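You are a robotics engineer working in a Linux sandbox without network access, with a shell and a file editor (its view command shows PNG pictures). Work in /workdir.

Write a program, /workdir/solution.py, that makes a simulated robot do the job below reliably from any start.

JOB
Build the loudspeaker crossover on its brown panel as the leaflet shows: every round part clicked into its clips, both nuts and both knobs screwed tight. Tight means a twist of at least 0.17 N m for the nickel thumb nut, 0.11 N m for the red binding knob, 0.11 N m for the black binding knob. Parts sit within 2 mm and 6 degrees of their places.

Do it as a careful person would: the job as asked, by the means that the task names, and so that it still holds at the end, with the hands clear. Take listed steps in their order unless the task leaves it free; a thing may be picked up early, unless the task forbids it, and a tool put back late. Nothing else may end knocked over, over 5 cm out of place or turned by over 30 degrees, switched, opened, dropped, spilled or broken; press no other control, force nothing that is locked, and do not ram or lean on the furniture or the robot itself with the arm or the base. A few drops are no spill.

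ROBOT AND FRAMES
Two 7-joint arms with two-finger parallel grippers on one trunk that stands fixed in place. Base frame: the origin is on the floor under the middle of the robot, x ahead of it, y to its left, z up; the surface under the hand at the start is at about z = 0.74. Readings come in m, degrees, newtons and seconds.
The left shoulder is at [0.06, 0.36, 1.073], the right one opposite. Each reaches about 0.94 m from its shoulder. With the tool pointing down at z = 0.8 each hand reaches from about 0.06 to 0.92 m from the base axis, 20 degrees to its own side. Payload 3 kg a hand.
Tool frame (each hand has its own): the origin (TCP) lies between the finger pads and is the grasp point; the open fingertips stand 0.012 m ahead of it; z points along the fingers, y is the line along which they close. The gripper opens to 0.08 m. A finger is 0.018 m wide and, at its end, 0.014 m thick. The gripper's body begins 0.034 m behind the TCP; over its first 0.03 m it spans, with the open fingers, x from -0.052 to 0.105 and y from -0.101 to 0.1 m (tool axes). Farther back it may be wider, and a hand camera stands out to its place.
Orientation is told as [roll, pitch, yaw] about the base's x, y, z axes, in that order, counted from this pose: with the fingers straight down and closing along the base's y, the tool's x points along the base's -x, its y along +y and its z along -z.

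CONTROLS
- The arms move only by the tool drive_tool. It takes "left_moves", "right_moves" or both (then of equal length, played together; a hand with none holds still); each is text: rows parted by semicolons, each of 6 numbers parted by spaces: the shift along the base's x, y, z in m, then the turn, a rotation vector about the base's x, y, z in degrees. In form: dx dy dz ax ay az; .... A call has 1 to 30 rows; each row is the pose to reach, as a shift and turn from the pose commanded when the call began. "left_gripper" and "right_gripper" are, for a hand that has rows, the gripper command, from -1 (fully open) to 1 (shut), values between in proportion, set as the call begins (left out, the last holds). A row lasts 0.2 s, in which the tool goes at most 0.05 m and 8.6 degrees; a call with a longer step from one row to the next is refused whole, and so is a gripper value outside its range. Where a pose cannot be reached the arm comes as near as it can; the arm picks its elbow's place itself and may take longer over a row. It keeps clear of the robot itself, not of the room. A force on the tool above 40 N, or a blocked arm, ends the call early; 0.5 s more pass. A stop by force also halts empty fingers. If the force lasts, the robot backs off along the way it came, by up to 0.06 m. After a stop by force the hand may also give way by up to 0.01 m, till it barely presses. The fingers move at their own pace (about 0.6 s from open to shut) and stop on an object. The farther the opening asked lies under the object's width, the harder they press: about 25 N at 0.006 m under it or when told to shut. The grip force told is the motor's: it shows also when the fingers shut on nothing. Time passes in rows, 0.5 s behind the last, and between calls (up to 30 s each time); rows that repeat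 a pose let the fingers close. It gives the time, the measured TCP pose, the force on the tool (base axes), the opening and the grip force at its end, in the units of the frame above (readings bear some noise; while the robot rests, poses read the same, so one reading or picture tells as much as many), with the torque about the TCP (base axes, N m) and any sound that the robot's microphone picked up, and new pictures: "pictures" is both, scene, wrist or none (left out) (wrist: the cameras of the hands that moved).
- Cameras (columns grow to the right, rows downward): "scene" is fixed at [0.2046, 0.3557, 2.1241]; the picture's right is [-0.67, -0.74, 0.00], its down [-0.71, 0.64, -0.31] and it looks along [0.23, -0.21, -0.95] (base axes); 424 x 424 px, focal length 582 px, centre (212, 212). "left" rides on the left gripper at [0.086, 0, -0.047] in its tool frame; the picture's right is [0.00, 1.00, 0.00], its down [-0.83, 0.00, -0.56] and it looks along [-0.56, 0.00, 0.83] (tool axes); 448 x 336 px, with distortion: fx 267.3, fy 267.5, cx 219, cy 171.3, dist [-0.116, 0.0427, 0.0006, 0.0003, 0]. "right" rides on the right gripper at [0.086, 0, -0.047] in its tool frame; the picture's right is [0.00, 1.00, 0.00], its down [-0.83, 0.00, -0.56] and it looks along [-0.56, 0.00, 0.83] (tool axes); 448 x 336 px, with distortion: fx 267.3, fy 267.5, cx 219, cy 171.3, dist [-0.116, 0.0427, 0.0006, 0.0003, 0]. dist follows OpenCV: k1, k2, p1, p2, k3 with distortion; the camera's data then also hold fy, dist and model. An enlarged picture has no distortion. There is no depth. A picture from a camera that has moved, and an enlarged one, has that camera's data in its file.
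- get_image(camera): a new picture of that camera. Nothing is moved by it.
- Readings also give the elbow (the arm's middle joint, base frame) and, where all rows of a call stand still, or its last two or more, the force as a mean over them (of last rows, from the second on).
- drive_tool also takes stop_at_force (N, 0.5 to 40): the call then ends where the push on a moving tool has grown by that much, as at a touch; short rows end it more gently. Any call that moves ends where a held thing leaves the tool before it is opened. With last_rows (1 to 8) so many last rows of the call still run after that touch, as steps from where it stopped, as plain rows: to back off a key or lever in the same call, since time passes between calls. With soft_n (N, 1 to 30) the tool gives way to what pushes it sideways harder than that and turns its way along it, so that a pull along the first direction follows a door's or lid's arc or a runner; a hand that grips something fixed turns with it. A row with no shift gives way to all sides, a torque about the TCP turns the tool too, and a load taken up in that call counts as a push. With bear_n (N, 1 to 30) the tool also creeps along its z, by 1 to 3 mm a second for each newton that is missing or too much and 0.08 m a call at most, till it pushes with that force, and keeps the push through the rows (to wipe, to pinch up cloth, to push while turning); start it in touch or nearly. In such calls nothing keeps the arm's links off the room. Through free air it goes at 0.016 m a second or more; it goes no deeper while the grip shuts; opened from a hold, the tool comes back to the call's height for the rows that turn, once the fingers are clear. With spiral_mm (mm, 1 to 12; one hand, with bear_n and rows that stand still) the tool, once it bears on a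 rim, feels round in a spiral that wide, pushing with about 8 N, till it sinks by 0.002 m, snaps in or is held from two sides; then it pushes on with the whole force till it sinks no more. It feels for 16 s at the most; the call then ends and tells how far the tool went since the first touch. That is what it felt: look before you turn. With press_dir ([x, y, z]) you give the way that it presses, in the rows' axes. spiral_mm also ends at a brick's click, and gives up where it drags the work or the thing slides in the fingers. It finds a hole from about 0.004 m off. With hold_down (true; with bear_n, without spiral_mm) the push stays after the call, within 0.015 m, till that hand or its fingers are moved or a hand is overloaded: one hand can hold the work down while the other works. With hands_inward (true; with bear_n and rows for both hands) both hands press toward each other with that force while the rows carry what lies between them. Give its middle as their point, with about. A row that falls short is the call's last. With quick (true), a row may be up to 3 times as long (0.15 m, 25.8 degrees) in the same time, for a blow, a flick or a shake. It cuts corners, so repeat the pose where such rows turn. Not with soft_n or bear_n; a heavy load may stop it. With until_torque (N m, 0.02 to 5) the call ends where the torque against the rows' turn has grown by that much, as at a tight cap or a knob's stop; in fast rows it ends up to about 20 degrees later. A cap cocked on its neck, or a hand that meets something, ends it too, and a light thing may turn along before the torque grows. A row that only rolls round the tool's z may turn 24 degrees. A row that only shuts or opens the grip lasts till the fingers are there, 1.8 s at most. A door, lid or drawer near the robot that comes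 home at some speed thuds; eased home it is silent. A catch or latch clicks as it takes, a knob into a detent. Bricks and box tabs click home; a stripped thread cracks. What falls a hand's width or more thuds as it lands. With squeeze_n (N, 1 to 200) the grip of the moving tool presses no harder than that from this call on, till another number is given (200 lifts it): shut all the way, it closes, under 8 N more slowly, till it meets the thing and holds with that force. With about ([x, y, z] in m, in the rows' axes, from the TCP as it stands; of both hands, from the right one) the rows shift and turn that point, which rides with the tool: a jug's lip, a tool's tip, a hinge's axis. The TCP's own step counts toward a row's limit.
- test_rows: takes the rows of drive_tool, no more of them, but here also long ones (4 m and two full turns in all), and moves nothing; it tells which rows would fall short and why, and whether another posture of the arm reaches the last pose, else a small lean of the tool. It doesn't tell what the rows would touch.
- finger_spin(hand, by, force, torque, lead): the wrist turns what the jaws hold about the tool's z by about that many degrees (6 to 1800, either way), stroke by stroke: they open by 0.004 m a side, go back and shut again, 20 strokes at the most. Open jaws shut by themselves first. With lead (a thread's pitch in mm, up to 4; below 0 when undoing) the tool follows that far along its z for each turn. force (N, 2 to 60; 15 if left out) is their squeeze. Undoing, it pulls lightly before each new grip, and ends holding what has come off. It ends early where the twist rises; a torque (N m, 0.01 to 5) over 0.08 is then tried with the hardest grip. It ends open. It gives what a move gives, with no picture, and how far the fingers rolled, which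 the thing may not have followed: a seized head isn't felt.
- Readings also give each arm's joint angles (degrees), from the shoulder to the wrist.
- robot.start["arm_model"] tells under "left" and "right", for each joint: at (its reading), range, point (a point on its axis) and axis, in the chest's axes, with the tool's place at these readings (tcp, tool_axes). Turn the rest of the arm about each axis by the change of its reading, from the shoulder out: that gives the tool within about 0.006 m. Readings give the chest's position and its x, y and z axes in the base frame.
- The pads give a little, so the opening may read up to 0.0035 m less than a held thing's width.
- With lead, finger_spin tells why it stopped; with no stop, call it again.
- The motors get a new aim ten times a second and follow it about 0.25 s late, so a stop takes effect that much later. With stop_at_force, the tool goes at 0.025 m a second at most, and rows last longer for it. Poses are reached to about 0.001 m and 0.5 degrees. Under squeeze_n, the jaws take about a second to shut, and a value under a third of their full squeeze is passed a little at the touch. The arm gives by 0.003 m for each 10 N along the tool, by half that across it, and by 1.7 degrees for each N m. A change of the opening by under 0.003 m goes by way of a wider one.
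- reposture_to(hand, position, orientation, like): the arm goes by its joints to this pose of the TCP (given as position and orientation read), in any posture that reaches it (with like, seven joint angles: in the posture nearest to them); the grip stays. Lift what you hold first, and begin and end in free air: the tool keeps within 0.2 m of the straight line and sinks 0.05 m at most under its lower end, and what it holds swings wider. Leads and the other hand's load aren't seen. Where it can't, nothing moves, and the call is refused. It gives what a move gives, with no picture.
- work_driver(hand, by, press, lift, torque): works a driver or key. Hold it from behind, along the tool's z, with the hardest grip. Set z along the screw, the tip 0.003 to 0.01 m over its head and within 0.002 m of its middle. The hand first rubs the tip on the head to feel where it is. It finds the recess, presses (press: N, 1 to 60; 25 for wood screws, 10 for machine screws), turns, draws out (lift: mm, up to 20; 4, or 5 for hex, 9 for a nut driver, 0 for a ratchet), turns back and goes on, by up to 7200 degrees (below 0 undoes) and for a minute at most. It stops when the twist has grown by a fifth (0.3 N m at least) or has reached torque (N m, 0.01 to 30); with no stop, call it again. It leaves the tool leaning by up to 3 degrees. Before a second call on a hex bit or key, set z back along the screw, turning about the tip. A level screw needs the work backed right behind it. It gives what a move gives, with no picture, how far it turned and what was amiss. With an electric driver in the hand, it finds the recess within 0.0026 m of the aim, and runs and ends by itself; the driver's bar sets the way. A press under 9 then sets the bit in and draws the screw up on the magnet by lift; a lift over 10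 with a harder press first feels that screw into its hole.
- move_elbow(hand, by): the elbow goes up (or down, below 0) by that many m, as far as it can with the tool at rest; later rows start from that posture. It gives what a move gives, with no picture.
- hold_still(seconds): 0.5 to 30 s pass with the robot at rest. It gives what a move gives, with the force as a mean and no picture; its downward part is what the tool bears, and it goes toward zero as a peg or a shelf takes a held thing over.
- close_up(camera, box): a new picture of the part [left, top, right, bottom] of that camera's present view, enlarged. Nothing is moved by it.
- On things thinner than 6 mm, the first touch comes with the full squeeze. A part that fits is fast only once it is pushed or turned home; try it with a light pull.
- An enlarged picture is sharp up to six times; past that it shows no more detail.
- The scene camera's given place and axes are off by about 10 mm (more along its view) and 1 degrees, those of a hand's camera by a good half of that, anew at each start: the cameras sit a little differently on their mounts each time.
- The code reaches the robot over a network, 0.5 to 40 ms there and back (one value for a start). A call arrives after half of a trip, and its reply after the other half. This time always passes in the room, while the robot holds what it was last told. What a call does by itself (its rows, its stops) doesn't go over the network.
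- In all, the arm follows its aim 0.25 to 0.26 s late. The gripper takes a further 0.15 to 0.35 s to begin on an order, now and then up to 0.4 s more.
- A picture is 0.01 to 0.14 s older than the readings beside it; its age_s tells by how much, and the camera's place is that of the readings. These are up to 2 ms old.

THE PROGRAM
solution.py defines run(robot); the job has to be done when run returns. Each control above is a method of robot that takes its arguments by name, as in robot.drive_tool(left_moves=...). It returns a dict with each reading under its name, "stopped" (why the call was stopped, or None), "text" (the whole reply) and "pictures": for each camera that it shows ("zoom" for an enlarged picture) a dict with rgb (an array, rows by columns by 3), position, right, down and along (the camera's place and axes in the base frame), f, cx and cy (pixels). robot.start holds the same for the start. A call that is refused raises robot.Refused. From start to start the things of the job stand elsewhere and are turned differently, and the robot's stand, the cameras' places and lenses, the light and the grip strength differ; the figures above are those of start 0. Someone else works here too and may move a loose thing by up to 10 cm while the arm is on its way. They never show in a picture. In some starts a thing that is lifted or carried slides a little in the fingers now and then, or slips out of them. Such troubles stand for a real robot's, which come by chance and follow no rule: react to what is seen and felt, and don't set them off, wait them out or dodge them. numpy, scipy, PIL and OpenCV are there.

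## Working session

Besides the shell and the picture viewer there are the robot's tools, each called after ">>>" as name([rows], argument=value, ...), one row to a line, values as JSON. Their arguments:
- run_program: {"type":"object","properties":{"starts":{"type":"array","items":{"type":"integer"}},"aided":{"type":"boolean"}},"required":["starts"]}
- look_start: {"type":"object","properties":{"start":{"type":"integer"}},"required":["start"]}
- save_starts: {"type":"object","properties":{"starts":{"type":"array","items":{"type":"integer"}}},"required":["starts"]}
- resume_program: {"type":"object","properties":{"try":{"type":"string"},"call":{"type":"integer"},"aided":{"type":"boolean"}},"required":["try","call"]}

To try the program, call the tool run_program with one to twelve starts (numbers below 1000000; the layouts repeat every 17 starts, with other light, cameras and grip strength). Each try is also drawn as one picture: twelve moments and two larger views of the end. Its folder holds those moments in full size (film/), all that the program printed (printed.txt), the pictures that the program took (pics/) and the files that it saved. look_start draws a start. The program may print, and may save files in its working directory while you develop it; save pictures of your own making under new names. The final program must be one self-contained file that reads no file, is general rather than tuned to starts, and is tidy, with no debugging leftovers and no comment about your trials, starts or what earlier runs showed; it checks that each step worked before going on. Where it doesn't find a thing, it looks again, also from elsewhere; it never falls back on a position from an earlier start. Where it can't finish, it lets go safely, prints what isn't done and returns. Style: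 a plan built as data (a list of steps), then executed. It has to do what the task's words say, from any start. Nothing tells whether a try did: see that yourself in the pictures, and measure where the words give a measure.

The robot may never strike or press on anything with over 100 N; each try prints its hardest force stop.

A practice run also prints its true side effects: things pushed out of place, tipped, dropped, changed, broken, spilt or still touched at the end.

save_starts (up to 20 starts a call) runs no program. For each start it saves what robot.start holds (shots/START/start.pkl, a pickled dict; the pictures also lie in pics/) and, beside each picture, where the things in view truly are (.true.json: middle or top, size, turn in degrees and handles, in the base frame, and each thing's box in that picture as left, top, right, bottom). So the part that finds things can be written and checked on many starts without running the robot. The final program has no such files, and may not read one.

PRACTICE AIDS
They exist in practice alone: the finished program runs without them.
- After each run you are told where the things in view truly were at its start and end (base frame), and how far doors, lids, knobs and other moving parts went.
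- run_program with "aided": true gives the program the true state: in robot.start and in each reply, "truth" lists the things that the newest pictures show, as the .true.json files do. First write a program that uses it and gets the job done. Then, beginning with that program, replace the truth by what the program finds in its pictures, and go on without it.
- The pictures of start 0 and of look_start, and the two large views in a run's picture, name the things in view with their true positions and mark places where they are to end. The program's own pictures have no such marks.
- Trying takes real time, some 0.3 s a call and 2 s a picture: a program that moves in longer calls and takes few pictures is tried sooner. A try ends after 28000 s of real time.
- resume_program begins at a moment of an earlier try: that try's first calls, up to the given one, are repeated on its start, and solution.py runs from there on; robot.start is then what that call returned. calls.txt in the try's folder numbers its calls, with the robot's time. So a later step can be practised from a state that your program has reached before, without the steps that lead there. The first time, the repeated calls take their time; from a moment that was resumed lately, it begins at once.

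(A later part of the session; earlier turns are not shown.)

View /workdir/v/a.png

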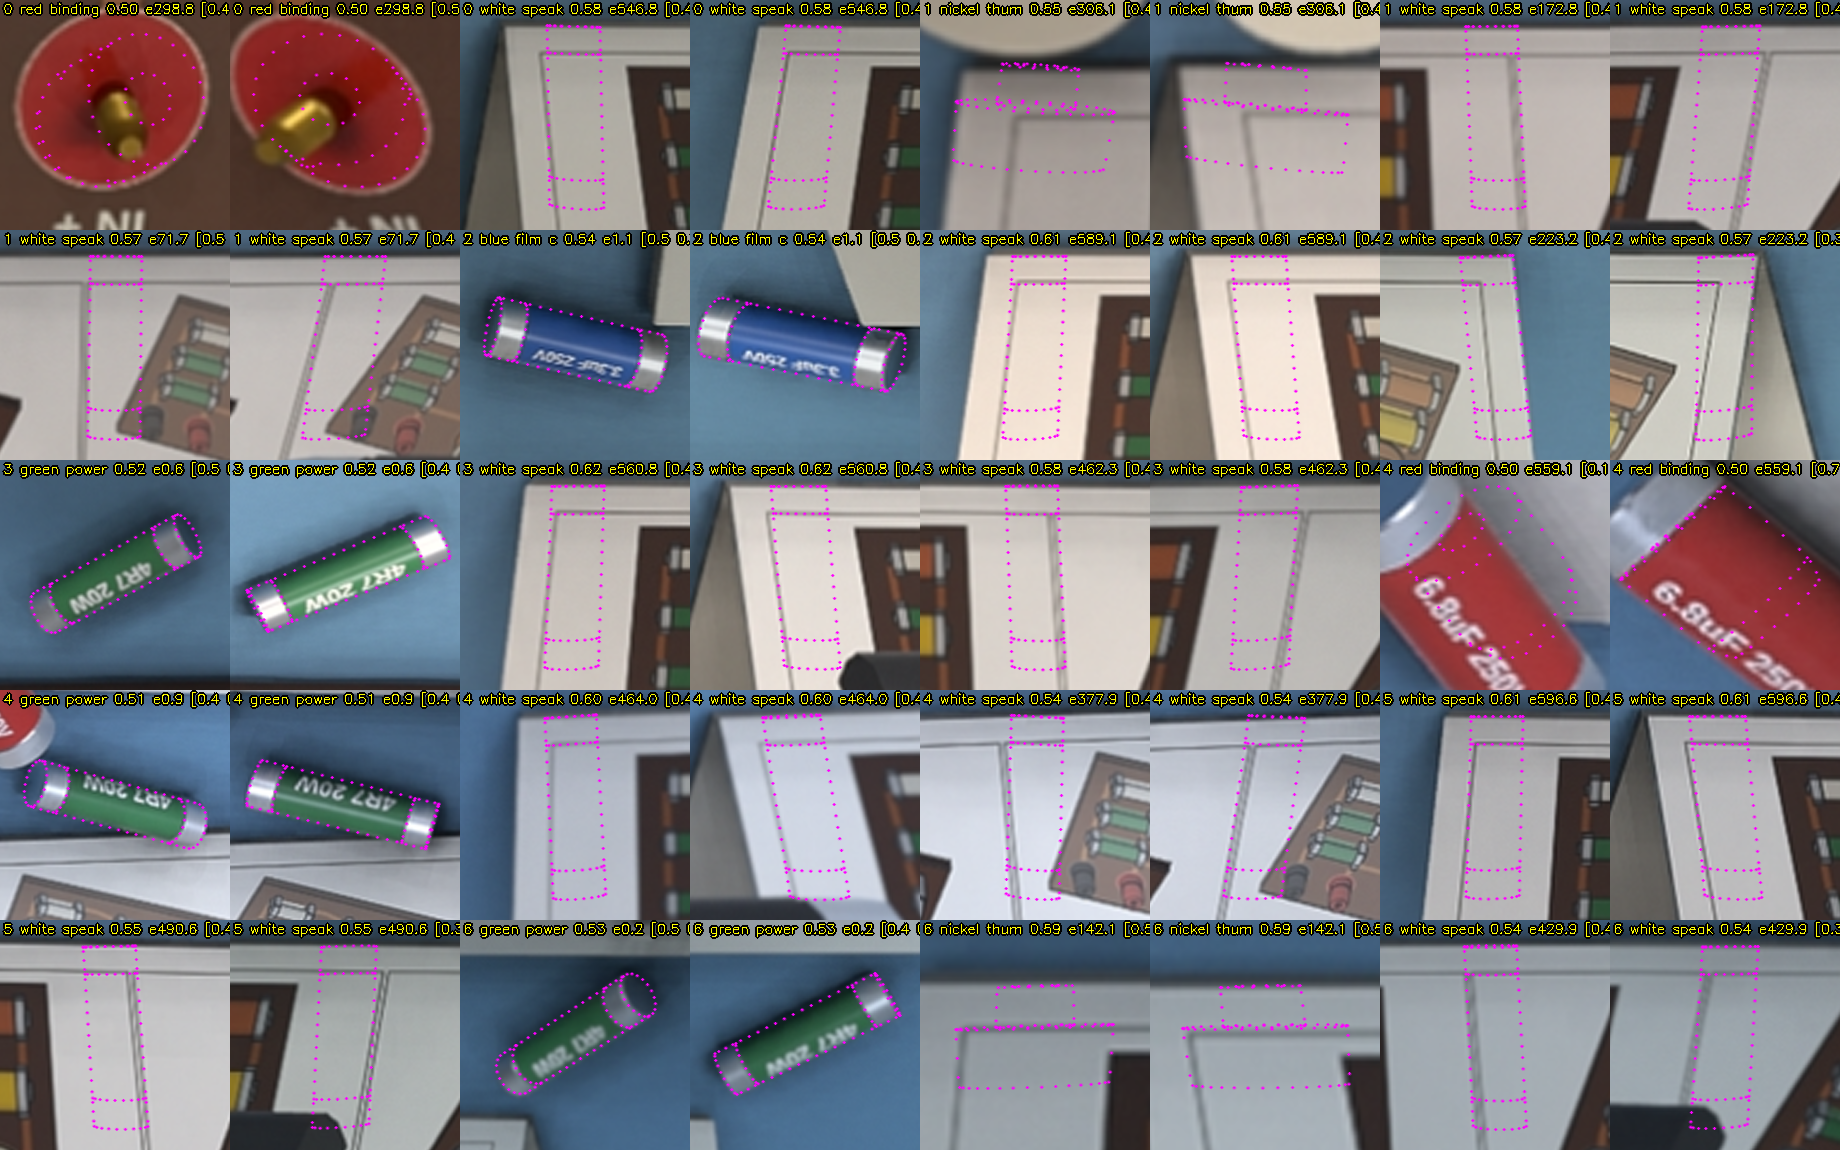

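```bash
cd /workdir && ls -la src dev && cat src/a_head.py
```

```text
dev:
total 247040
drwxr-xr-x  2 agent agent      4096 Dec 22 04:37 .
drwxr-xr-x 10 agent agent      4096 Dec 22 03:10 ..
-rw-r--r--  1 agent agent      2239 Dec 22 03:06 ba.py
-rw-r--r--  1 agent agent      1793 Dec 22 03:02 base.py
-rwxr-xr-x  1 agent agent       119 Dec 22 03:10 build.sh
-rw-r--r--  1 agent agent       232 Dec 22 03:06 cal3.npy
-rw-r--r--  1 agent agent      2920 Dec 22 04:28 data.py
-rw-r--r--  1 agent agent      3603 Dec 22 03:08 fitpanel.py
-rw-r--r--  1 agent agent      1650 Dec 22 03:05 geo.py
-rw-r--r--  1 agent agent       850 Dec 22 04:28 mkset.py
-rw-r--r--  1 agent agent 252874122 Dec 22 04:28 set.pkl
-rw-r--r--  1 agent agent       648 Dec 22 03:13 sheet.py
-rw-r--r--  1 agent agent       349 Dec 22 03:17 show.py
-rw-r--r--  1 agent agent      1817 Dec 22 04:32 tsurvey.py
-rw-r--r--  1 agent agent      1182 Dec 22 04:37 tsurvey2.py
-rw-r--r--  1 agent agent      3346 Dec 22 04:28 tune.py
-rw-r--r--  1 agent agent       896 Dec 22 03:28 util.py
-rw-r--r--  1 agent agent      1768 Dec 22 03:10 x1.py
-rw-r--r--  1 agent agent      3074 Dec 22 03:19 x2.py
-rw-r--r--  1 agent agent      1355 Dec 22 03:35 x3.py
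-rw-r--r--  1 agent agent      2048 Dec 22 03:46 x4.py
-rw-r--r--  1 agent agent      1667 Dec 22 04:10 x5.py
-rw-r--r--  1 agent agent      2945 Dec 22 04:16 x6.py

src:
total 56
drwxr-xr-x  2 agent agent  4096 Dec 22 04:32 .
drwxr-xr-x 10 agent agent  4096 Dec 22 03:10 ..
-rw-r--r--  1 agent agent 12724 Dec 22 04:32 a_head.py
-rw-r--r--  1 agent agent  6520 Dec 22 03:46 b_arm.py
-rw-r--r--  1 agent agent 11738 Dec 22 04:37 c_parts.py
-rw-r--r--  1 agent agent 12025 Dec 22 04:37 d_table.py
import copy
import math
from dataclasses import dataclass, field

import cv2
import numpy as np
from scipy.ndimage import distance_transform_edt, gaussian_filter, grey_closing, map_coordinates
from scipy.spatial.transform import Rotation

MM = 0.001
UP = np.array([0.0, 0.0, 1.0])
TOOL_DOWN = np.diag([-1.0, 1.0, -1.0])
TABLE_Z = 0.74
TRAY_Z = 0.752
UNKNOWN_HEIGHT = 0.036
LEAFLET_SLOPE, LEAFLET_HEIGHT = 1.4, 0.27
FOUND = 0.5
SHOULDER = np.array([0.06, 0.36, 1.073])
PANEL_SIZE = (170, 260, 14)
RINGS = [(46, 88, 29.45), (50, 8, 22.45), (56, -60, 12.9), (56, -106, 12.9)]
BARS = [(-15, 86, 13, 38, (200, 170, 30)), (-62, 86, 12, 40, (190, 115, 65)), (-10, 0, 10, 32, (170, 45, 50)),
        (-58, 0, 8, 28, (45, 80, 180)), (10, -86, 7, 34, (50, 110, 65)), (-27, -86, 7, 34, (50, 110, 65)),
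        (-64, -86, 7, 28, (200, 200, 195))]


class Trouble(Exception):
    """A step did not work."""


def unit(v):
    v = np.asarray(v, float)
    return v / max(np.linalg.norm(v), 1e-12)


def turn(axis, degrees):
    return Rotation.from_rotvec(unit(axis) * degrees, degrees=True).as_matrix()


def attitude(roll=0.0, pitch=0.0, yaw=0.0):
    return Rotation.from_euler('xyz', [roll, pitch, yaw], degrees=True).as_matrix() @ TOOL_DOWN


def leaning(lean, yaw):
    """Tool axes from a yaw about the vertical and then a lean (a level rotation vector), in degrees."""
    return Rotation.from_rotvec(lean, degrees=True).as_matrix() @ attitude(yaw=yaw)


def lean_and_yaw(axes):
    lean = unit(np.cross(-UP, axes[:, 2])) * angle_between(-UP, axes[:, 2])
    level = Rotation.from_rotvec(-lean, degrees=True).as_matrix() @ axes
    return lean, math.degrees(math.atan2(-level[0, 1], level[1, 1]))


def wrap(degrees):
    return (degrees + 180) % 360 - 180


def angle_between(a, b):
    return math.degrees(math.acos(np.clip(unit(a) @ unit(b), -1, 1)))


def robust_fit(misses, state, prior, slack, spread, rounds=8):
    """Least squares that heeds little the misses far over spread, and stays within about slack of the prior."""
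    for _ in range(rounds):
        now = misses(state)
        slopes = np.stack([(misses(state + 0.01 * nudge) - now) * 100 for nudge in np.diag(slack)], -1)
        weight = 1 / (spread ** 2 + now ** 2)
        step = np.linalg.solve(slopes.T @ (slopes * weight[:, None]) + np.eye(len(state)),
                               -slopes.T @ (weight * now) - (state - prior) / slack)
        state = state + step * slack
        if np.abs(step).max() < 1e-3:
            break
    return state


class View:
    """A picture with its camera; mount is the shift and turn of the camera from its told place."""

    def __init__(self, picture, mount=np.zeros(6)):
        self.rgb = picture['rgb']
        u, _, vt = np.linalg.svd(np.c_[picture['right'], picture['down'], picture['along']])
        self.told_axes, self.told_place = u @ vt, np.array(picture['position'], float)
        self.focal = np.array([picture['f'], picture.get('fy', picture['f'])])
        self.centre = np.array([picture['cx'], picture['cy']]) - 0.5
        self.dist = np.array(picture.get('dist', np.zeros(5)), float)
        self.size = np.array(self.rgb.shape[1::-1])
        self.remount(mount)

    def remount(self, mount):
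        self.axes = self.told_axes @ Rotation.from_rotvec(mount[3:]).as_matrix()
        self.place = self.told_place + self.told_axes @ mount[:3]
        return self

    def pixel(self, points):
        q = (np.asarray(points) - self.place) @ self.axes
        depth = np.maximum(q[..., 2], 1e-4)
        x, y = q[..., 0] / depth, q[..., 1] / depth
        if self.dist.any():
            k1, k2, p1, p2, k3 = self.dist
            r2 = np.minimum(x * x + y * y, 2.0)
            gain = 1 + r2 * (k1 + r2 * (k2 + r2 * k3))
            x, y = (x * gain + 2 * p1 * x * y + p2 * (r2 + 2 * x * x),
                    y * gain + p1 * (r2 + 2 * y * y) + 2 * p2 * x * y)
        return np.stack([x, y], -1) * self.focal + self.centre

    def sight(self, pixels):
        """Lines of sight in the camera's own axes."""
        flat = (np.asarray(pixels, float).reshape(-1, 2) - self.centre) / self.focal
        if self.dist.any() and len(flat):
            flat = cv2.undistortPointsIter(flat[:, None], np.eye(3), self.dist, None, None, (3, 30, 1e-10))[:, 0]
        return np.c_[flat, np.ones(len(flat))]

    def on_plane(self, sight, z):
        rays = sight @ self.axes.T
        return self.place + rays * ((z - self.place[2]) / rays[:, 2])[:, None]

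    def shows(self, pixels, margin=2):
        return ((pixels >= margin) & (pixels <= self.size - 1 - margin)).all(-1)

    def top_view(self, corner, shape, step, z):
        """The plane at height z as a map: rows run along x and columns along y from the corner."""
        x, y = np.meshgrid(corner[0] + step * np.arange(shape[0]), corner[1] + step * np.arange(shape[1]),
                           indexing='ij')
        pixels = self.pixel(np.stack([x, y, np.full_like(x, z)], -1)).astype(np.float32)
        image = cv2.remap(self.rgb, pixels[..., 0], pixels[..., 1], cv2.INTER_LINEAR)
        return image, self.shows(pixels)


def log_colour(rgb):
    """Brightness and two colour differences, on which a colour cast acts as a plain offset."""
    r, g, b = np.moveaxis(np.log(np.asarray(rgb, np.float32) + 8), -1, 0)
    return np.stack([(r + g + b) / 3, r - g, b - g], -1)


# ---------------------------------------------------------------- the panel

def panel_to_base(panel, points):
    """Points [ahead, left, up] in mm from the middle of the panel's face; panel is [x, y, z, yaw]."""
    return panel[:3] + (np.asarray(points, float) * MM) @ turn(UP, math.degrees(panel[3])).T


def base_to_panel(panel, points):
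    return (np.asarray(points) - panel[:3]) @ turn(UP, math.degrees(panel[3])) / MM


def printed_lines():
    """Points on the white outlines of the panel's print, and their normals."""
    points, normals = [], []
    for a, b, radius in RINGS:
        for t in np.linspace(0, 2 * np.pi, int(2 * radius), endpoint=False):
            points.append([a + radius * math.cos(t), b + radius * math.sin(t), 0])
            normals.append([math.cos(t), math.sin(t), 0])
    for a, b, width, length, _ in BARS[:-1]:
        for side in (-1, 1):
            for t in np.linspace(2 - length / 2, length / 2 - 2, 10):
                points.append([a + side * (width / 2 - 0.13), b + t, 0])
                normals.append([side, 0, 0])
            for t in np.linspace(1.5 - width / 2, width / 2 - 1.5, 4):
                points.append([a + t, b + side * (length / 2 - 0.1), 0])
                normals.append([0, side, 0])
    return np.array(points), np.array(normals, float)


LINE_POINTS, LINE_NORMALS = printed_lines()


def panel_sketch():
    """The panel from above at 1 mm a pixel, with some of the table round it."""
    sketch = np.full((321, 321, 3), (80, 115, 145), np.uint8)

    def box(a, b, width, length, colour):
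        cv2.rectangle(sketch, (round(160 + b - length / 2), round(160 + a - width / 2)),
                      (round(160 + b + length / 2), round(160 + a + width / 2)), colour, -1)

    box(0, 0, *PANEL_SIZE[:2], (92, 64, 55))
    for a, b, width, length, colour in BARS:
        box(a, b, width, length, colour)
        for side in (-1, 1):
            box(a, b + side * (length / 2 + 6), 2.2 * width, 8, (125, 128, 138))
    for (a, b, radius), colour in zip(RINGS[2:], [(170, 45, 50), (42, 45, 52)]):
        cv2.circle(sketch, (160 + b, 160 + a), round(radius), colour, -1)
    return sketch


def spot_panel(view):
    """Rough place of the panel in one picture: (match, [x, y, z, yaw], apparent scale)."""
    z = TABLE_Z + PANEL_SIZE[2] * MM
    sketch = cv2.GaussianBlur(panel_sketch(), (0, 0), 1)

    def best_match(corner, shape, step, yaws, scales):
        image, seen = view.top_view(corner, shape, step, z)
        image[~seen] = (80, 115, 145)
        image = cv2.GaussianBlur(log_colour(image) * np.float32([0.4, 1, 1]), (0, 0), 1)
        best = (-1.0,)
        for yaw in yaws:
            c, s = abs(math.cos(math.radians(yaw))), abs(math.sin(math.radians(yaw)))
            half = np.ceil(np.array([135 * c + 90 * s, 90 * c + 135 * s]) * MM / step).astype(int)
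            for scale in scales:
                warp = cv2.getRotationMatrix2D((160, 160), yaw, scale * MM / step)
                warp[:, 2] += half - 160
                model = cv2.warpAffine(sketch, warp, tuple(2 * half + 1), borderMode=cv2.BORDER_REPLICATE)
                model = cv2.GaussianBlur(log_colour(model) * np.float32([0.4, 1, 1]), (0, 0), 1)
                _, score, _, at = cv2.minMaxLoc(cv2.matchTemplate(image, model, cv2.TM_CCOEFF_NORMED))
                if score > best[0]:
                    best = (score, np.add(corner, (at + half)[::-1] * step), yaw, scale)
        return best

    _, middle, yaw, _ = best_match((0.15, -0.7), (220, 350), 4 * MM, np.arange(-180, 180, 5.0), [1.0])
    score, middle, yaw, scale = best_match(middle - 0.19, (254, 254), 1.5 * MM, yaw + np.arange(-4, 4.1, 1),
                                           np.arange(0.88, 1.13, 0.02))
    return score, np.r_[middle, z, math.radians(yaw)], scale


def find_lines(view, panel, reach):
    """Which points of the printed outlines the view shows within reach (mm), and their lines of sight."""
    light = gaussian_filter(view.rgb.min(2).astype(np.float32), 0.7)
    offsets = np.arange(-reach - 1, reach + 1, 0.1)
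    pixels = view.pixel(panel_to_base(panel, LINE_POINTS[:, None] + offsets[:, None] * LINE_NORMALS[:, None]))
    profile = map_coordinates(light, [pixels[..., 1], pixels[..., 0]], order=3)
    inner = profile[:, 8:-8]
    ridge = np.minimum(inner - profile[:, :-16], inner - profile[:, 16:])
    rows, peak = np.arange(len(ridge)), ridge.argmax(1)
    good = view.shows(pixels).all(1) & (ridge[rows, peak] > 10) & (peak > 1) & (peak < ridge.shape[1] - 2)
    crest = 2 * inner - profile[:, 5:-11] - profile[:, 11:-5]
    near = np.abs(np.arange(ridge.shape[1]) - peak[:, None]) <= 3
    peak = np.where(near, crest, -1e9).argmax(1).clip(1, ridge.shape[1] - 2)
    a, b, c = (crest[rows, peak + k] for k in (-1, 0, 1))
    offset = offsets[peak + 8] + 0.1 * np.clip(0.5 * (a - c) / (a - 2 * b + c - 1e-9), -1, 1)
    found = view.pixel(panel_to_base(panel, LINE_POINTS + offset[:, None] * LINE_NORMALS))
    return np.flatnonzero(good), view.sight(found[good])


def line_misses(view, panel, lines):
    which, sight = lines
    points = base_to_panel(panel, view.on_plane(sight, panel[2]))
    return ((points - LINE_POINTS[which]) * LINE_NORMALS[which]).sum(1)


def line_shift(views, panel, reach):
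    """The shift of the panel, up to reach (mm), that best lays its outlines on those in the views."""
    step, half = 0.5 * MM, 200 + 2 * reach
    ridges = np.zeros((2 * half + 1, 2 * (half + 100) + 1), np.float32)
    corner = panel[:2] - np.array([half, half + 100]) * step
    if abs(math.sin(panel[3])) > 0.1:
        ridges = np.zeros((2 * half + 241,) * 2, np.float32)
        corner = panel[:2] - (half + 120) * step
    for view in views:
        image, seen = view.top_view(corner, ridges.shape, step, panel[2])
        thin = cv2.morphologyEx(image.min(2), cv2.MORPH_TOPHAT, np.ones((4, 4), np.uint8))
        ridges = np.maximum(ridges, np.minimum(thin, 30) * seen)
    ridges = cv2.GaussianBlur(ridges, (0, 0), 1.5) - cv2.GaussianBlur(ridges, (0, 0), 6)
    at = np.rint((panel_to_base(panel, LINE_POINTS)[:, :2] - corner) / step).astype(int)
    score = sum(ridges[a - 2 * reach:a + 2 * reach + 1, b - 2 * reach:b + 2 * reach + 1] for a, b in at)
    return np.r_[(np.array(np.unravel_index(score.argmax(), score.shape)) - 2 * reach) * step, 0, 0]


def fit_lines(views, lines, prior, slack, state, spread):
    """Fits [panel, mount] to outlines that were found; returns it with the misses in mm."""
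    def misses(x):
        return np.concatenate([line_misses(view.remount(x[4:]), x[:4], found) for view, found in zip(views, lines)])

    state = robust_fit(misses, state, prior, slack, spread)
    return state, np.abs(misses(state))


def lock_on_panel(views, panel, mount, reach):
    """Finds the print in views from one place; returns the outlines found, and the panel's place as they show it."""
    prior = np.r_[panel + line_shift(views, panel, reach), mount]
    slack = np.r_[0.01, 0.01, 0.005, 0.02, 1e-7 * np.ones(3), 0.01, 0.01, 1e-7]
    state = prior
    for width in (3, 1.5, 1):
        lines = [find_lines(view.remount(state[4:]), state[:4], width) for view in views]
        state, misses = fit_lines(views, lines, prior, slack, state, 0.2 * width)
    for view in views:
        view.remount(mount)
    return lines, int((misses < 0.3).sum())
```

```bash
cd /workdir && cat src/b_arm.py src/c_parts.py
```

```text
# ---------------------------------------------------------------- the arms

class Arm:
    """One arm with its gripper and camera. Places are as this arm reads them."""

    def __init__(self, robot, side):
        self.robot, self.side = robot, side
        self.outward = 1 if side == 'left' else -1
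        self.mount = np.zeros(6)
        self.panel = None
        self.read(robot.start)
        self.lens = robot.get_image(camera=side)['pictures'][side]
        view = View(self.lens)
        self.lens_place = self.axes.T @ (view.place - self.place)
        self.lens_axes = self.axes.T @ view.axes

    def read(self, reply):
        self.reply = reply
        self.place = np.array(reply[self.side + '_position'], float)
        self.axes = attitude(*reply[self.side + '_orientation'])
        self.force = np.array(reply[self.side + '_wrist_force'], float)
        self.torque = np.array(reply[self.side + '_torque'], float)
        self.width = reply[self.side + '_grip_width']
        self.joints = np.array(reply[self.side + '_joint angles'], float)
        return reply

    def drive(self, rows, opening=None, **options):
        options[self.side + '_moves'] = '; '.join(' '.join('%.5f' % v for v in row) for row in rows)
        if opening is not None:
            options[self.side + '_gripper'] = float(np.clip(1 - opening / 0.04, -1, 1))
        return self.read(self.robot.drive_tool(**options))

    def shift(self, by, pace=0.04, rest=0, **options):
        """A straight move; pace is the length of a row, rest the number of rows that stand still at the end."""
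        count = min(30 - rest, max(1, math.ceil(np.linalg.norm(by) / pace)))
        return self.drive([np.r_[by, 0, 0, 0] * min(1, (i + 1) / count) for i in range(count + rest)], **options)

    def bearing(self, place):
        """The yaw at which the wrist's last joint reads zero with the tool at that place."""
        return math.degrees(math.atan2(place[1] - SHOULDER[1] * self.outward, place[0] - SHOULDER[0]))

    def wrist_turn(self, place, axes):
        """About what the wrist's last joint reads at that pose."""
        return wrap(self.outward * (lean_and_yaw(axes)[1] - self.bearing(place)) + 45) - 45

    def move(self, place, axes=None, rest=0, brisk=False, **options):
        """A move through free air that turns the wrist the way round which its range allows."""
        axes = self.axes if axes is None else axes
        lean, yaw = lean_and_yaw(self.axes)
        near = self.bearing(self.place) + self.outward * self.joints[6]
        start = np.r_[self.place, lean, near + wrap(yaw - near)]
        end = np.r_[place, lean_and_yaw(axes)[0], self.bearing(place) + self.outward * self.wrist_turn(place, axes)]
        way = end - start
        length, angle = (0.07, 18) if brisk else (0.045, 8)
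        count = max(1, math.ceil(np.linalg.norm(way[:3]) / length), math.ceil(np.linalg.norm(way[3:]) / angle))
        poses = [start + way * i / count for i in range(count + 1)]
        batch = 9 if brisk and abs(way[6]) > 160 else 20
        for first in range(0, count, batch):
            base = poses[first]
            rows = [np.r_[pose[:3] - base[:3], Rotation.from_matrix(
                leaning(pose[3:6], pose[6]) @ leaning(base[3:6], base[6]).T).as_rotvec(degrees=True)]
                for pose in poses[first + 1:first + batch + 1]]
            last = first + batch >= count
            reply = self.drive(rows + rows[-1:] * (rest if last else 0), **options, **({'quick': True} if brisk else {}))
            if reply['stopped']:
                break
        return reply

    def camera_at(self, place, axes):
        """The hand's camera, without a picture, as it stands at that pose of the tool."""
        right, down, along = (axes @ self.lens_axes).T
        return View(dict(self.lens, position=place + axes @ self.lens_place, right=right, down=down, along=along),
                    self.mount)

    def facing(self, target, distance, axes, low=-0.1):
        """Where the tool goes for its camera to see the target from that distance; low shifts it in the picture."""
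        return np.asarray(target) - distance * (axes @ self.lens_axes @ unit([0, low, 1])) - axes @ self.lens_place

    def picture(self):
        return View(self.robot.get_image(camera=self.side)['pictures'][self.side], self.mount)

    def zoom(self, box):
        return View(self.robot.close_up(camera=self.side, box=[int(v) for v in box])['pictures']['zoom'], self.mount)

    def zoom_on(self, target, radius):
        """An enlarged picture of what lies within radius of the target."""
        camera = self.camera_at(self.place, self.axes)
        half = np.clip(camera.focal[0] * radius / np.linalg.norm(target - camera.place), 28, 166) * np.array([4 / 3, 1])
        middle = np.clip(camera.pixel(target), half, camera.size - half)
        return self.zoom(np.r_[np.ceil(middle - half), np.floor(middle + half)])

    def tiles(self):
        """The camera's view above the fingers as four enlarged pictures."""
        return [self.zoom([left, top, left + 200, top + 140]) for top in (0, 120) for left in (30, 218)]


def calibrate(arm, rough):
    """Looks at the panel from several sides, to learn how the camera sits and where this arm has the panel."""
    slack = np.array([0.01, 0.01, 0.003, 0.02, 0.005, 0.005, 0.012, 0.01, 0.01, 0.01])
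    views, lines = [], []
    for aside, distance, lean in [(0, 0.25, (0, 0, 0)), (75, 0.19, (0, 0, 0)), (0, 0.23, (14, -12, 0)),
                                  (0, 0.23, (0, 0, 70)), (0, 0.23, (0, 0, -70)), (0, 0.23, (-14, -12, 0)),
                                  (-75, 0.19, (0, 0, 0))]:
        axes = attitude(*lean)
        arm.move(arm.facing(rough[:3] + [0, aside * MM, 0], distance, axes), axes, rest=1, brisk=True)
        if not views:
            whole = arm.picture()
            score, panel, scale = spot_panel(whole)
            arm.mount = np.r_[whole.told_axes.T @ (panel[:3] - whole.place) * (1 - 1 / scale), 0, 0, 0]
            prior, state = np.r_[panel, np.zeros(6)], np.r_[panel, arm.mount]
        tiles = arm.tiles()
        found, count = lock_on_panel(tiles, state[:4], arm.mount, 16)
        views, lines = views + tiles, lines + found
        for spread in (3, 0.7, 0.15):
            state, misses = fit_lines(views, lines, prior, slack, state, spread)
        arm.panel, arm.mount = state[:4], state[4:]
    print(arm.side, count, np.round(state * 1000, 1), len(misses), round(np.mean(misses < 0.3), 2))
    return views


# ---------------------------------------------------------------- the parts and their looks

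# Colours as (brightness, red less green, blue less green) on the scale of log_colour, and how far each may stray.
COLOURS = {
    'metal': ((0.0, -0.08, 0.06), (0.5, 0.17, 0.12)),
    'nickel': ((0.15, -0.02, 0.0), (0.45, 0.07, 0.07)),
    'white': ((0.3, 0.0, -0.02), (0.3, 0.06, 0.06)),
    'cream': ((0.3, 0.01, -0.075), (0.3, 0.05, 0.04)),
    'grey': ((-0.4, -0.05, 0.08), (0.24, 0.06, 0.06)),
    'black': ((-1.1, -0.08, 0.1), (0.35, 0.15, 0.1)),
    'green': ((-0.5, -0.47, -0.28), (0.35, 0.15, 0.11)),
    'blue': ((-0.4, -0.45, 0.52), (0.35, 0.15, 0.1)),
    'red': ((-0.6, 0.98, 0.02), (0.35, 0.25, 0.13)),
    'yellow': ((-0.16, 0.15, -1.05), (0.35, 0.07, 0.22)),
    'copper': ((-0.55, 0.47, -0.44), (0.45, 0.17, 0.17)),
    'brass': ((-0.3, 0.22, -0.75), (0.35, 0.12, 0.2)),
    'hole': ((-1.2, 0.0, 0.0), (0.9, 2.0, 2.0)),
}


class Kind:
    """A turned part of a length along its axis and a width across it, in mm. Its outline runs from the middle of its
    foot to that of its top: corners (radius, height from the middle), each with the colour of the face that follows."""

    def __init__(self, name, colour, length, width, outline, count=1):
        self.name, self.colour, self.count = name, colour, count
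        self.length, self.radius, self.rod = length * MM, width / 2 * MM, length > 2 * width
        corners = np.array([corner[:2] for corner in outline], np.float32)
        self.corners = corners
        self.sided = not np.allclose(corners, corners[::-1] * [1, -1])
        self.waist = corners[corners[:, 0] > width / 2 - 0.8][[0, -1]]
        spans = np.diff(corners, axis=0)
        lengths = np.linalg.norm(spans, axis=1)
        normals = spans[:, ::-1] * [1, -1] / lengths[:, None]
        rims, flanks, faces = [], [], []
        for i, (r, h) in enumerate(corners[1:-1]):
            count = int(np.clip(3 * r, 12, 44))
            for t in np.arange(0.5, count) * 2 * np.pi / count:
                rims.append([*revolved(r, h, t), -math.sin(t), math.cos(t), 0, *revolved(*normals[i], t),
                             *revolved(*normals[i + 1], t), 2 * np.pi * r / count])
        for i in np.flatnonzero(lengths > 1.7):
            count = math.ceil(lengths[i] / 3)
            steps = corners[i] + np.arange(0.5, count)[:, None] / count * spans[i]
            if normals[i, 0] > 0.9:
                flanks += [[r, h, side, lengths[i] / count] for r, h in steps for side in (-1, 1)]
            mean, stray = COLOURS[outline[i][2]]
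            for k, (r, h) in enumerate(steps[::2]):
                around = int(np.clip(1.2 * r, 4, 12))
                area = r * lengths[i] / around / len(steps[::2])
                faces += [[*revolved(r, h, t), *revolved(*normals[i], t), *mean, *stray, area / math.sqrt(stray[0] * stray[1])]
                          for t in (np.arange(around) + 0.38 * k) * 2 * np.pi / around]
        self.rims, self.flanks, self.faces = (np.array(rows, np.float32) for rows in (rims, flanks, faces))


def revolved(radius, height, angle):
    return radius * math.cos(angle), radius * math.sin(angle), height


def mirrored(half):
    """The outline of a part that is the same either way up, from its lower half."""
    return half + [(r, -h, half[max(i - 1, 0)][2]) for i, (r, h, _) in reversed(list(enumerate(half)))]


def rod(name, colour, length, width, count=1):
    r, h = width / 2 - 0.2, length / 2 - 0.3
    return Kind(name, colour, length, width, mirrored([(0, -h, 'metal'), (r, -h, 'metal'), (r - 0.05, 7 - h, colour)]),
                count)


def ring(name, colour, length, width, count=1):
    r, h = width / 2 - 0.15, length / 2 - 0.3
    return Kind(name, colour, length, width, mirrored([(0, -h, 'hole'), (3.3, -h, colour), (r, -h, colour)]), count)


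def air_coil(name, length, width):
    r, h = width / 2, length / 2 - 0.2
    return Kind(name, 'cream', length, width,
                mirrored([(0, -h, 'hole'), (3.5, -h, 'cream'), (r, -h, 'cream'), (r - 1, 1.2 - h, 'copper')]))


def knob(name, colour):
    return Kind(name, colour, 18, 18, [(0, -8.7, 'hole'), (3.5, -8.7, colour), (8.85, -8.5, colour), (8.85, 5.5, colour),
                                       (7.65, 8.7, colour), (3.5, 8.8, 'brass'), (1.75, 8.8, 'hole'), (0, 8.8, None)])


FUSE = rod('white speaker fuse', 'white', 46, 14)
RESISTOR = rod('green power resistor', 'green', 52, 14, count=2)
BLUE_CAPACITOR = rod('blue film capacitor', 'blue', 46, 16)
RED_CAPACITOR = rod('red tweeter capacitor', 'red', 50, 20)
IRON_COIL = rod('iron-cored coil', 'copper', 58, 24)
YELLOW_CAPACITOR = rod('yellow film capacitor', 'yellow', 56, 26)
BLACK_COLLAR = ring('black post collar', 'black', 8, 20)
RED_COLLAR = ring('red post collar', 'red', 8, 20)
BLACK_KNOB = knob('black binding knob', 'black')
RED_KNOB = knob('red binding knob', 'red')
LARGE_COIL = air_coil('large air coil', 26, 56)
SMALL_COIL = air_coil('small air coil', 20, 42)
DISC = ring('clamp disc', 'grey', 5, 32, count=2)
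NUT = Kind('nickel thumb nut', 'nickel', 15, 24,
           [(0, -7.4, 'hole'), (3.6, -7.4, 'nickel'), (5.8, -7.3, 'metal'), (5.9, -1.3, 'nickel'), (11.9, -1.2, 'metal'),
            (11.35, 7.35, 'nickel'), (3.6, 7.5, 'hole'), (0, 7.5, None)], count=2)
KINDS = [FUSE, RESISTOR, BLUE_CAPACITOR, RED_CAPACITOR, IRON_COIL, YELLOW_CAPACITOR, BLACK_COLLAR, RED_COLLAR,
         BLACK_KNOB, RED_KNOB, LARGE_COIL, SMALL_COIL, DISC, NUT]


@dataclass(eq=False)
class Part:
    kind: Kind
    centre: np.ndarray
    axis: np.ndarray
    match: float = 0.0


class Sight:
    """An undistorted view made ready for matching: its colours against the camera's white, and its edges."""

    def __init__(self, view, white, valid=None):
        self.view = view
        smooth = cv2.GaussianBlur(view.rgb.astype(np.float32), (0, 0), 0.9)
        self.colour = log_colour(smooth) - np.float32(white)
        across, down = (cv2.Sobel(np.sqrt(smooth + 20), cv2.CV_32F, *order) / 8 for order in ((1, 0), (0, 1)))
        twice = np.dstack([(across ** 2 - down ** 2).sum(2), 2 * (across * down).sum(2)])
        strength = np.sqrt(np.linalg.norm(twice, axis=2)) + 1e-6
        angle = np.arctan2(twice[..., 1], twice[..., 0]) / 2
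        self.valid = np.ones(strength.shape, bool) if valid is None else valid
        grain = np.percentile(strength[self.valid], 35) + 0.01
        crest = cv2.Canny(*((strength * 1000 * f(angle)).clip(-3e4, 3e4).astype(np.int16) for f in (np.cos, np.sin)),
                          2000 * grain, 2000 * grain, L2gradient=True) > 0
        weight = np.clip((strength / grain - 2) / 4, 0, 1) * (crest & self.valid)
        self.edges = (twice * (weight / strength ** 2)[..., None]).astype(np.float32)
        self.contrast = strength / grain
        self.blurred = {}

    def edge_map(self, blur):
        """Edges spread over about blur pixels, as vectors at twice the angle of their normals."""
        blur = 1.5 ** max(0, round(math.log(blur, 1.5)))
        if blur not in self.blurred:
            self.blurred[blur] = cv2.GaussianBlur(self.edges, (0, 0), blur) * np.float32(2.5 * blur)
        return self.blurred[blur]


def in_view(kind, centres, axes, sight, blur):
    """How well the edges and the colours of a view, each from 0 to 1, fit the part at each of many poses."""
    view = sight.view
    middle, along = np.float32((centres - view.place) @ view.axes / MM), np.float32(axes @ view.axes)
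    rise = -(middle * along).sum(1, keepdims=True)
    toward = -middle - rise * along + np.float32(1e-3)
    out = np.linalg.norm(toward, axis=1, keepdims=True)
    frame = np.stack([toward / out, np.cross(along, toward / out), along], 2)

    def seen(x, y, z):
        clear = np.ones((len(out), x.shape[-1]), bool)
        for radius, height in kind.waist:
            t = (height - z) / (rise - z + np.float32(1e-4))
            clear &= (t < 1e-3) | ((x + t * (out - x)) ** 2 + (y - t * y) ** 2 > (radius - 0.3) ** 2)
        return clear

    def facing(points, normals):
        return out * normals[:, 0] + rise * normals[:, 2] - (points * normals).sum(1)

    def sample(image, q):
        flat = q[:, :2] / q[:, 2:] * np.float32(view.focal)[:, None] + np.float32(view.centre)[:, None]
        return cv2.remap(image, np.ascontiguousarray(flat[:, 0]), np.ascontiguousarray(flat[:, 1]), cv2.INTER_LINEAR)

    rims, flanks, faces = kind.rims, kind.flanks, kind.faces
    cos = np.minimum(flanks[:, 0] / out, 1)
    flank = np.stack([flanks[:, 0] * cos, flanks[:, 0] * flanks[:, 2] * np.sqrt(1 - cos ** 2), flanks[:, 1] + 0 * cos], 1)
    shown = np.maximum(facing(rims[:, :3], rims[:, 6:9]), facing(rims[:, :3], rims[:, 9:12])) > 0
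    weight = np.hstack([(shown & seen(*rims[:, :3].T)) * rims[:, 12],
                        ((cos < 1) & seen(*flank.swapaxes(0, 1))) * flanks[:, 3]])
    q = np.concatenate([frame @ rims[:, :3].T, frame @ flank], 2) + middle[..., None]
    run = np.concatenate([frame @ rims[:, 3:6].T, np.repeat(along[..., None], len(flanks), 2)], 2)
    u, v = (run[:, k] - q[:, k] / q[:, 2] * run[:, 2] for k in (0, 1))
    size = u * u + v * v + np.float32(1e-6)
    edges = sample(sight.edge_map(blur * view.focal[0] / np.median(middle[:, 2])), q)
    cos, sin = (v * v - u * u) / size, -2 * u * v / size
    agree = np.clip(2 * (edges[..., 0] * cos + edges[..., 1] * sin) - np.hypot(edges[..., 0], edges[..., 1]), 0, 1)
    weight *= np.sqrt(size)

    def all_round(w):
        """A sum of weights that is small where they lie on lines of one direction only."""
        return np.sqrt(np.maximum(w.sum(1) ** 2 - (w * cos).sum(1) ** 2 - (w * sin).sum(1) ** 2, 0))

    outline = all_round(agree * weight) / all_round(weight)

    weight = np.maximum(facing(faces[:, :3], faces[:, 3:6]), 0) * seen(*faces[:, :3].T) * faces[:, 12]
    off = (sample(sight.colour, frame @ faces[:, :3].T + middle[..., None]) - faces[:, 6:9]) / faces[:, 9:12]
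    alike = 1 / (1 + np.einsum('ijk,ijk->ij', off, off) ** 2 / 9)
    return outline, (alike * weight).sum(1) / weight.sum(1)


def likeness(kind, centres, axes, sights, blur):
    """The mean fit over the views; blur is the slack of the edges in mm."""
    fits = [in_view(kind, centres, axes, sight, blur) for sight in sights]
    return np.mean([0.65 * outline + 0.35 * colour for outline, colour in fits], 0)


def refine(part, sights, shift, tilt, finest=0.25, penalty=None, count=160):
    """The pose near the part's that fits the views best; shift (mm) and tilt (degrees) say how far to search."""
    chance = np.random.default_rng(0)
    lever = max(part.kind.radius, part.kind.length / 2) / MM
    sideways = np.linalg.svd(part.axis[None])[2][1:]

    def poses(states):
        axes = part.axis + states[:, 3:] @ sideways / lever
        return part.centre + states[:, :3] * MM, axes / np.linalg.norm(axes, axis=1, keepdims=True)

    def score(states, blur):
        centres, axes = poses(states)
        return likeness(part.kind, centres, axes, sights, blur) - (penalty(centres, axes) if penalty else 0)

    mean, spread = np.zeros(5), np.diag([shift] * 3 + [math.radians(tilt) * lever] * 2) ** 2
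    best = mean
    for _ in range(24):
        width = np.sqrt(np.linalg.eigvalsh(spread))
        states = np.vstack([best, chance.multivariate_normal(mean, spread, count)])
        order = np.argsort(-score(states, max(finest, 0.6 * width[2])))[:count // 8]
        best, away = states[order[0]], states[order] - mean
        mean, spread = mean + away.mean(0), 0.25 * spread + 0.75 * away.T @ away / len(away)
        if width[-1] < 0.6 * finest:
            break
    centres, axes = poses(mean[None])
    return Part(part.kind, centres[0], axes[0], float(score(mean[None], 0.5)[0]))
```

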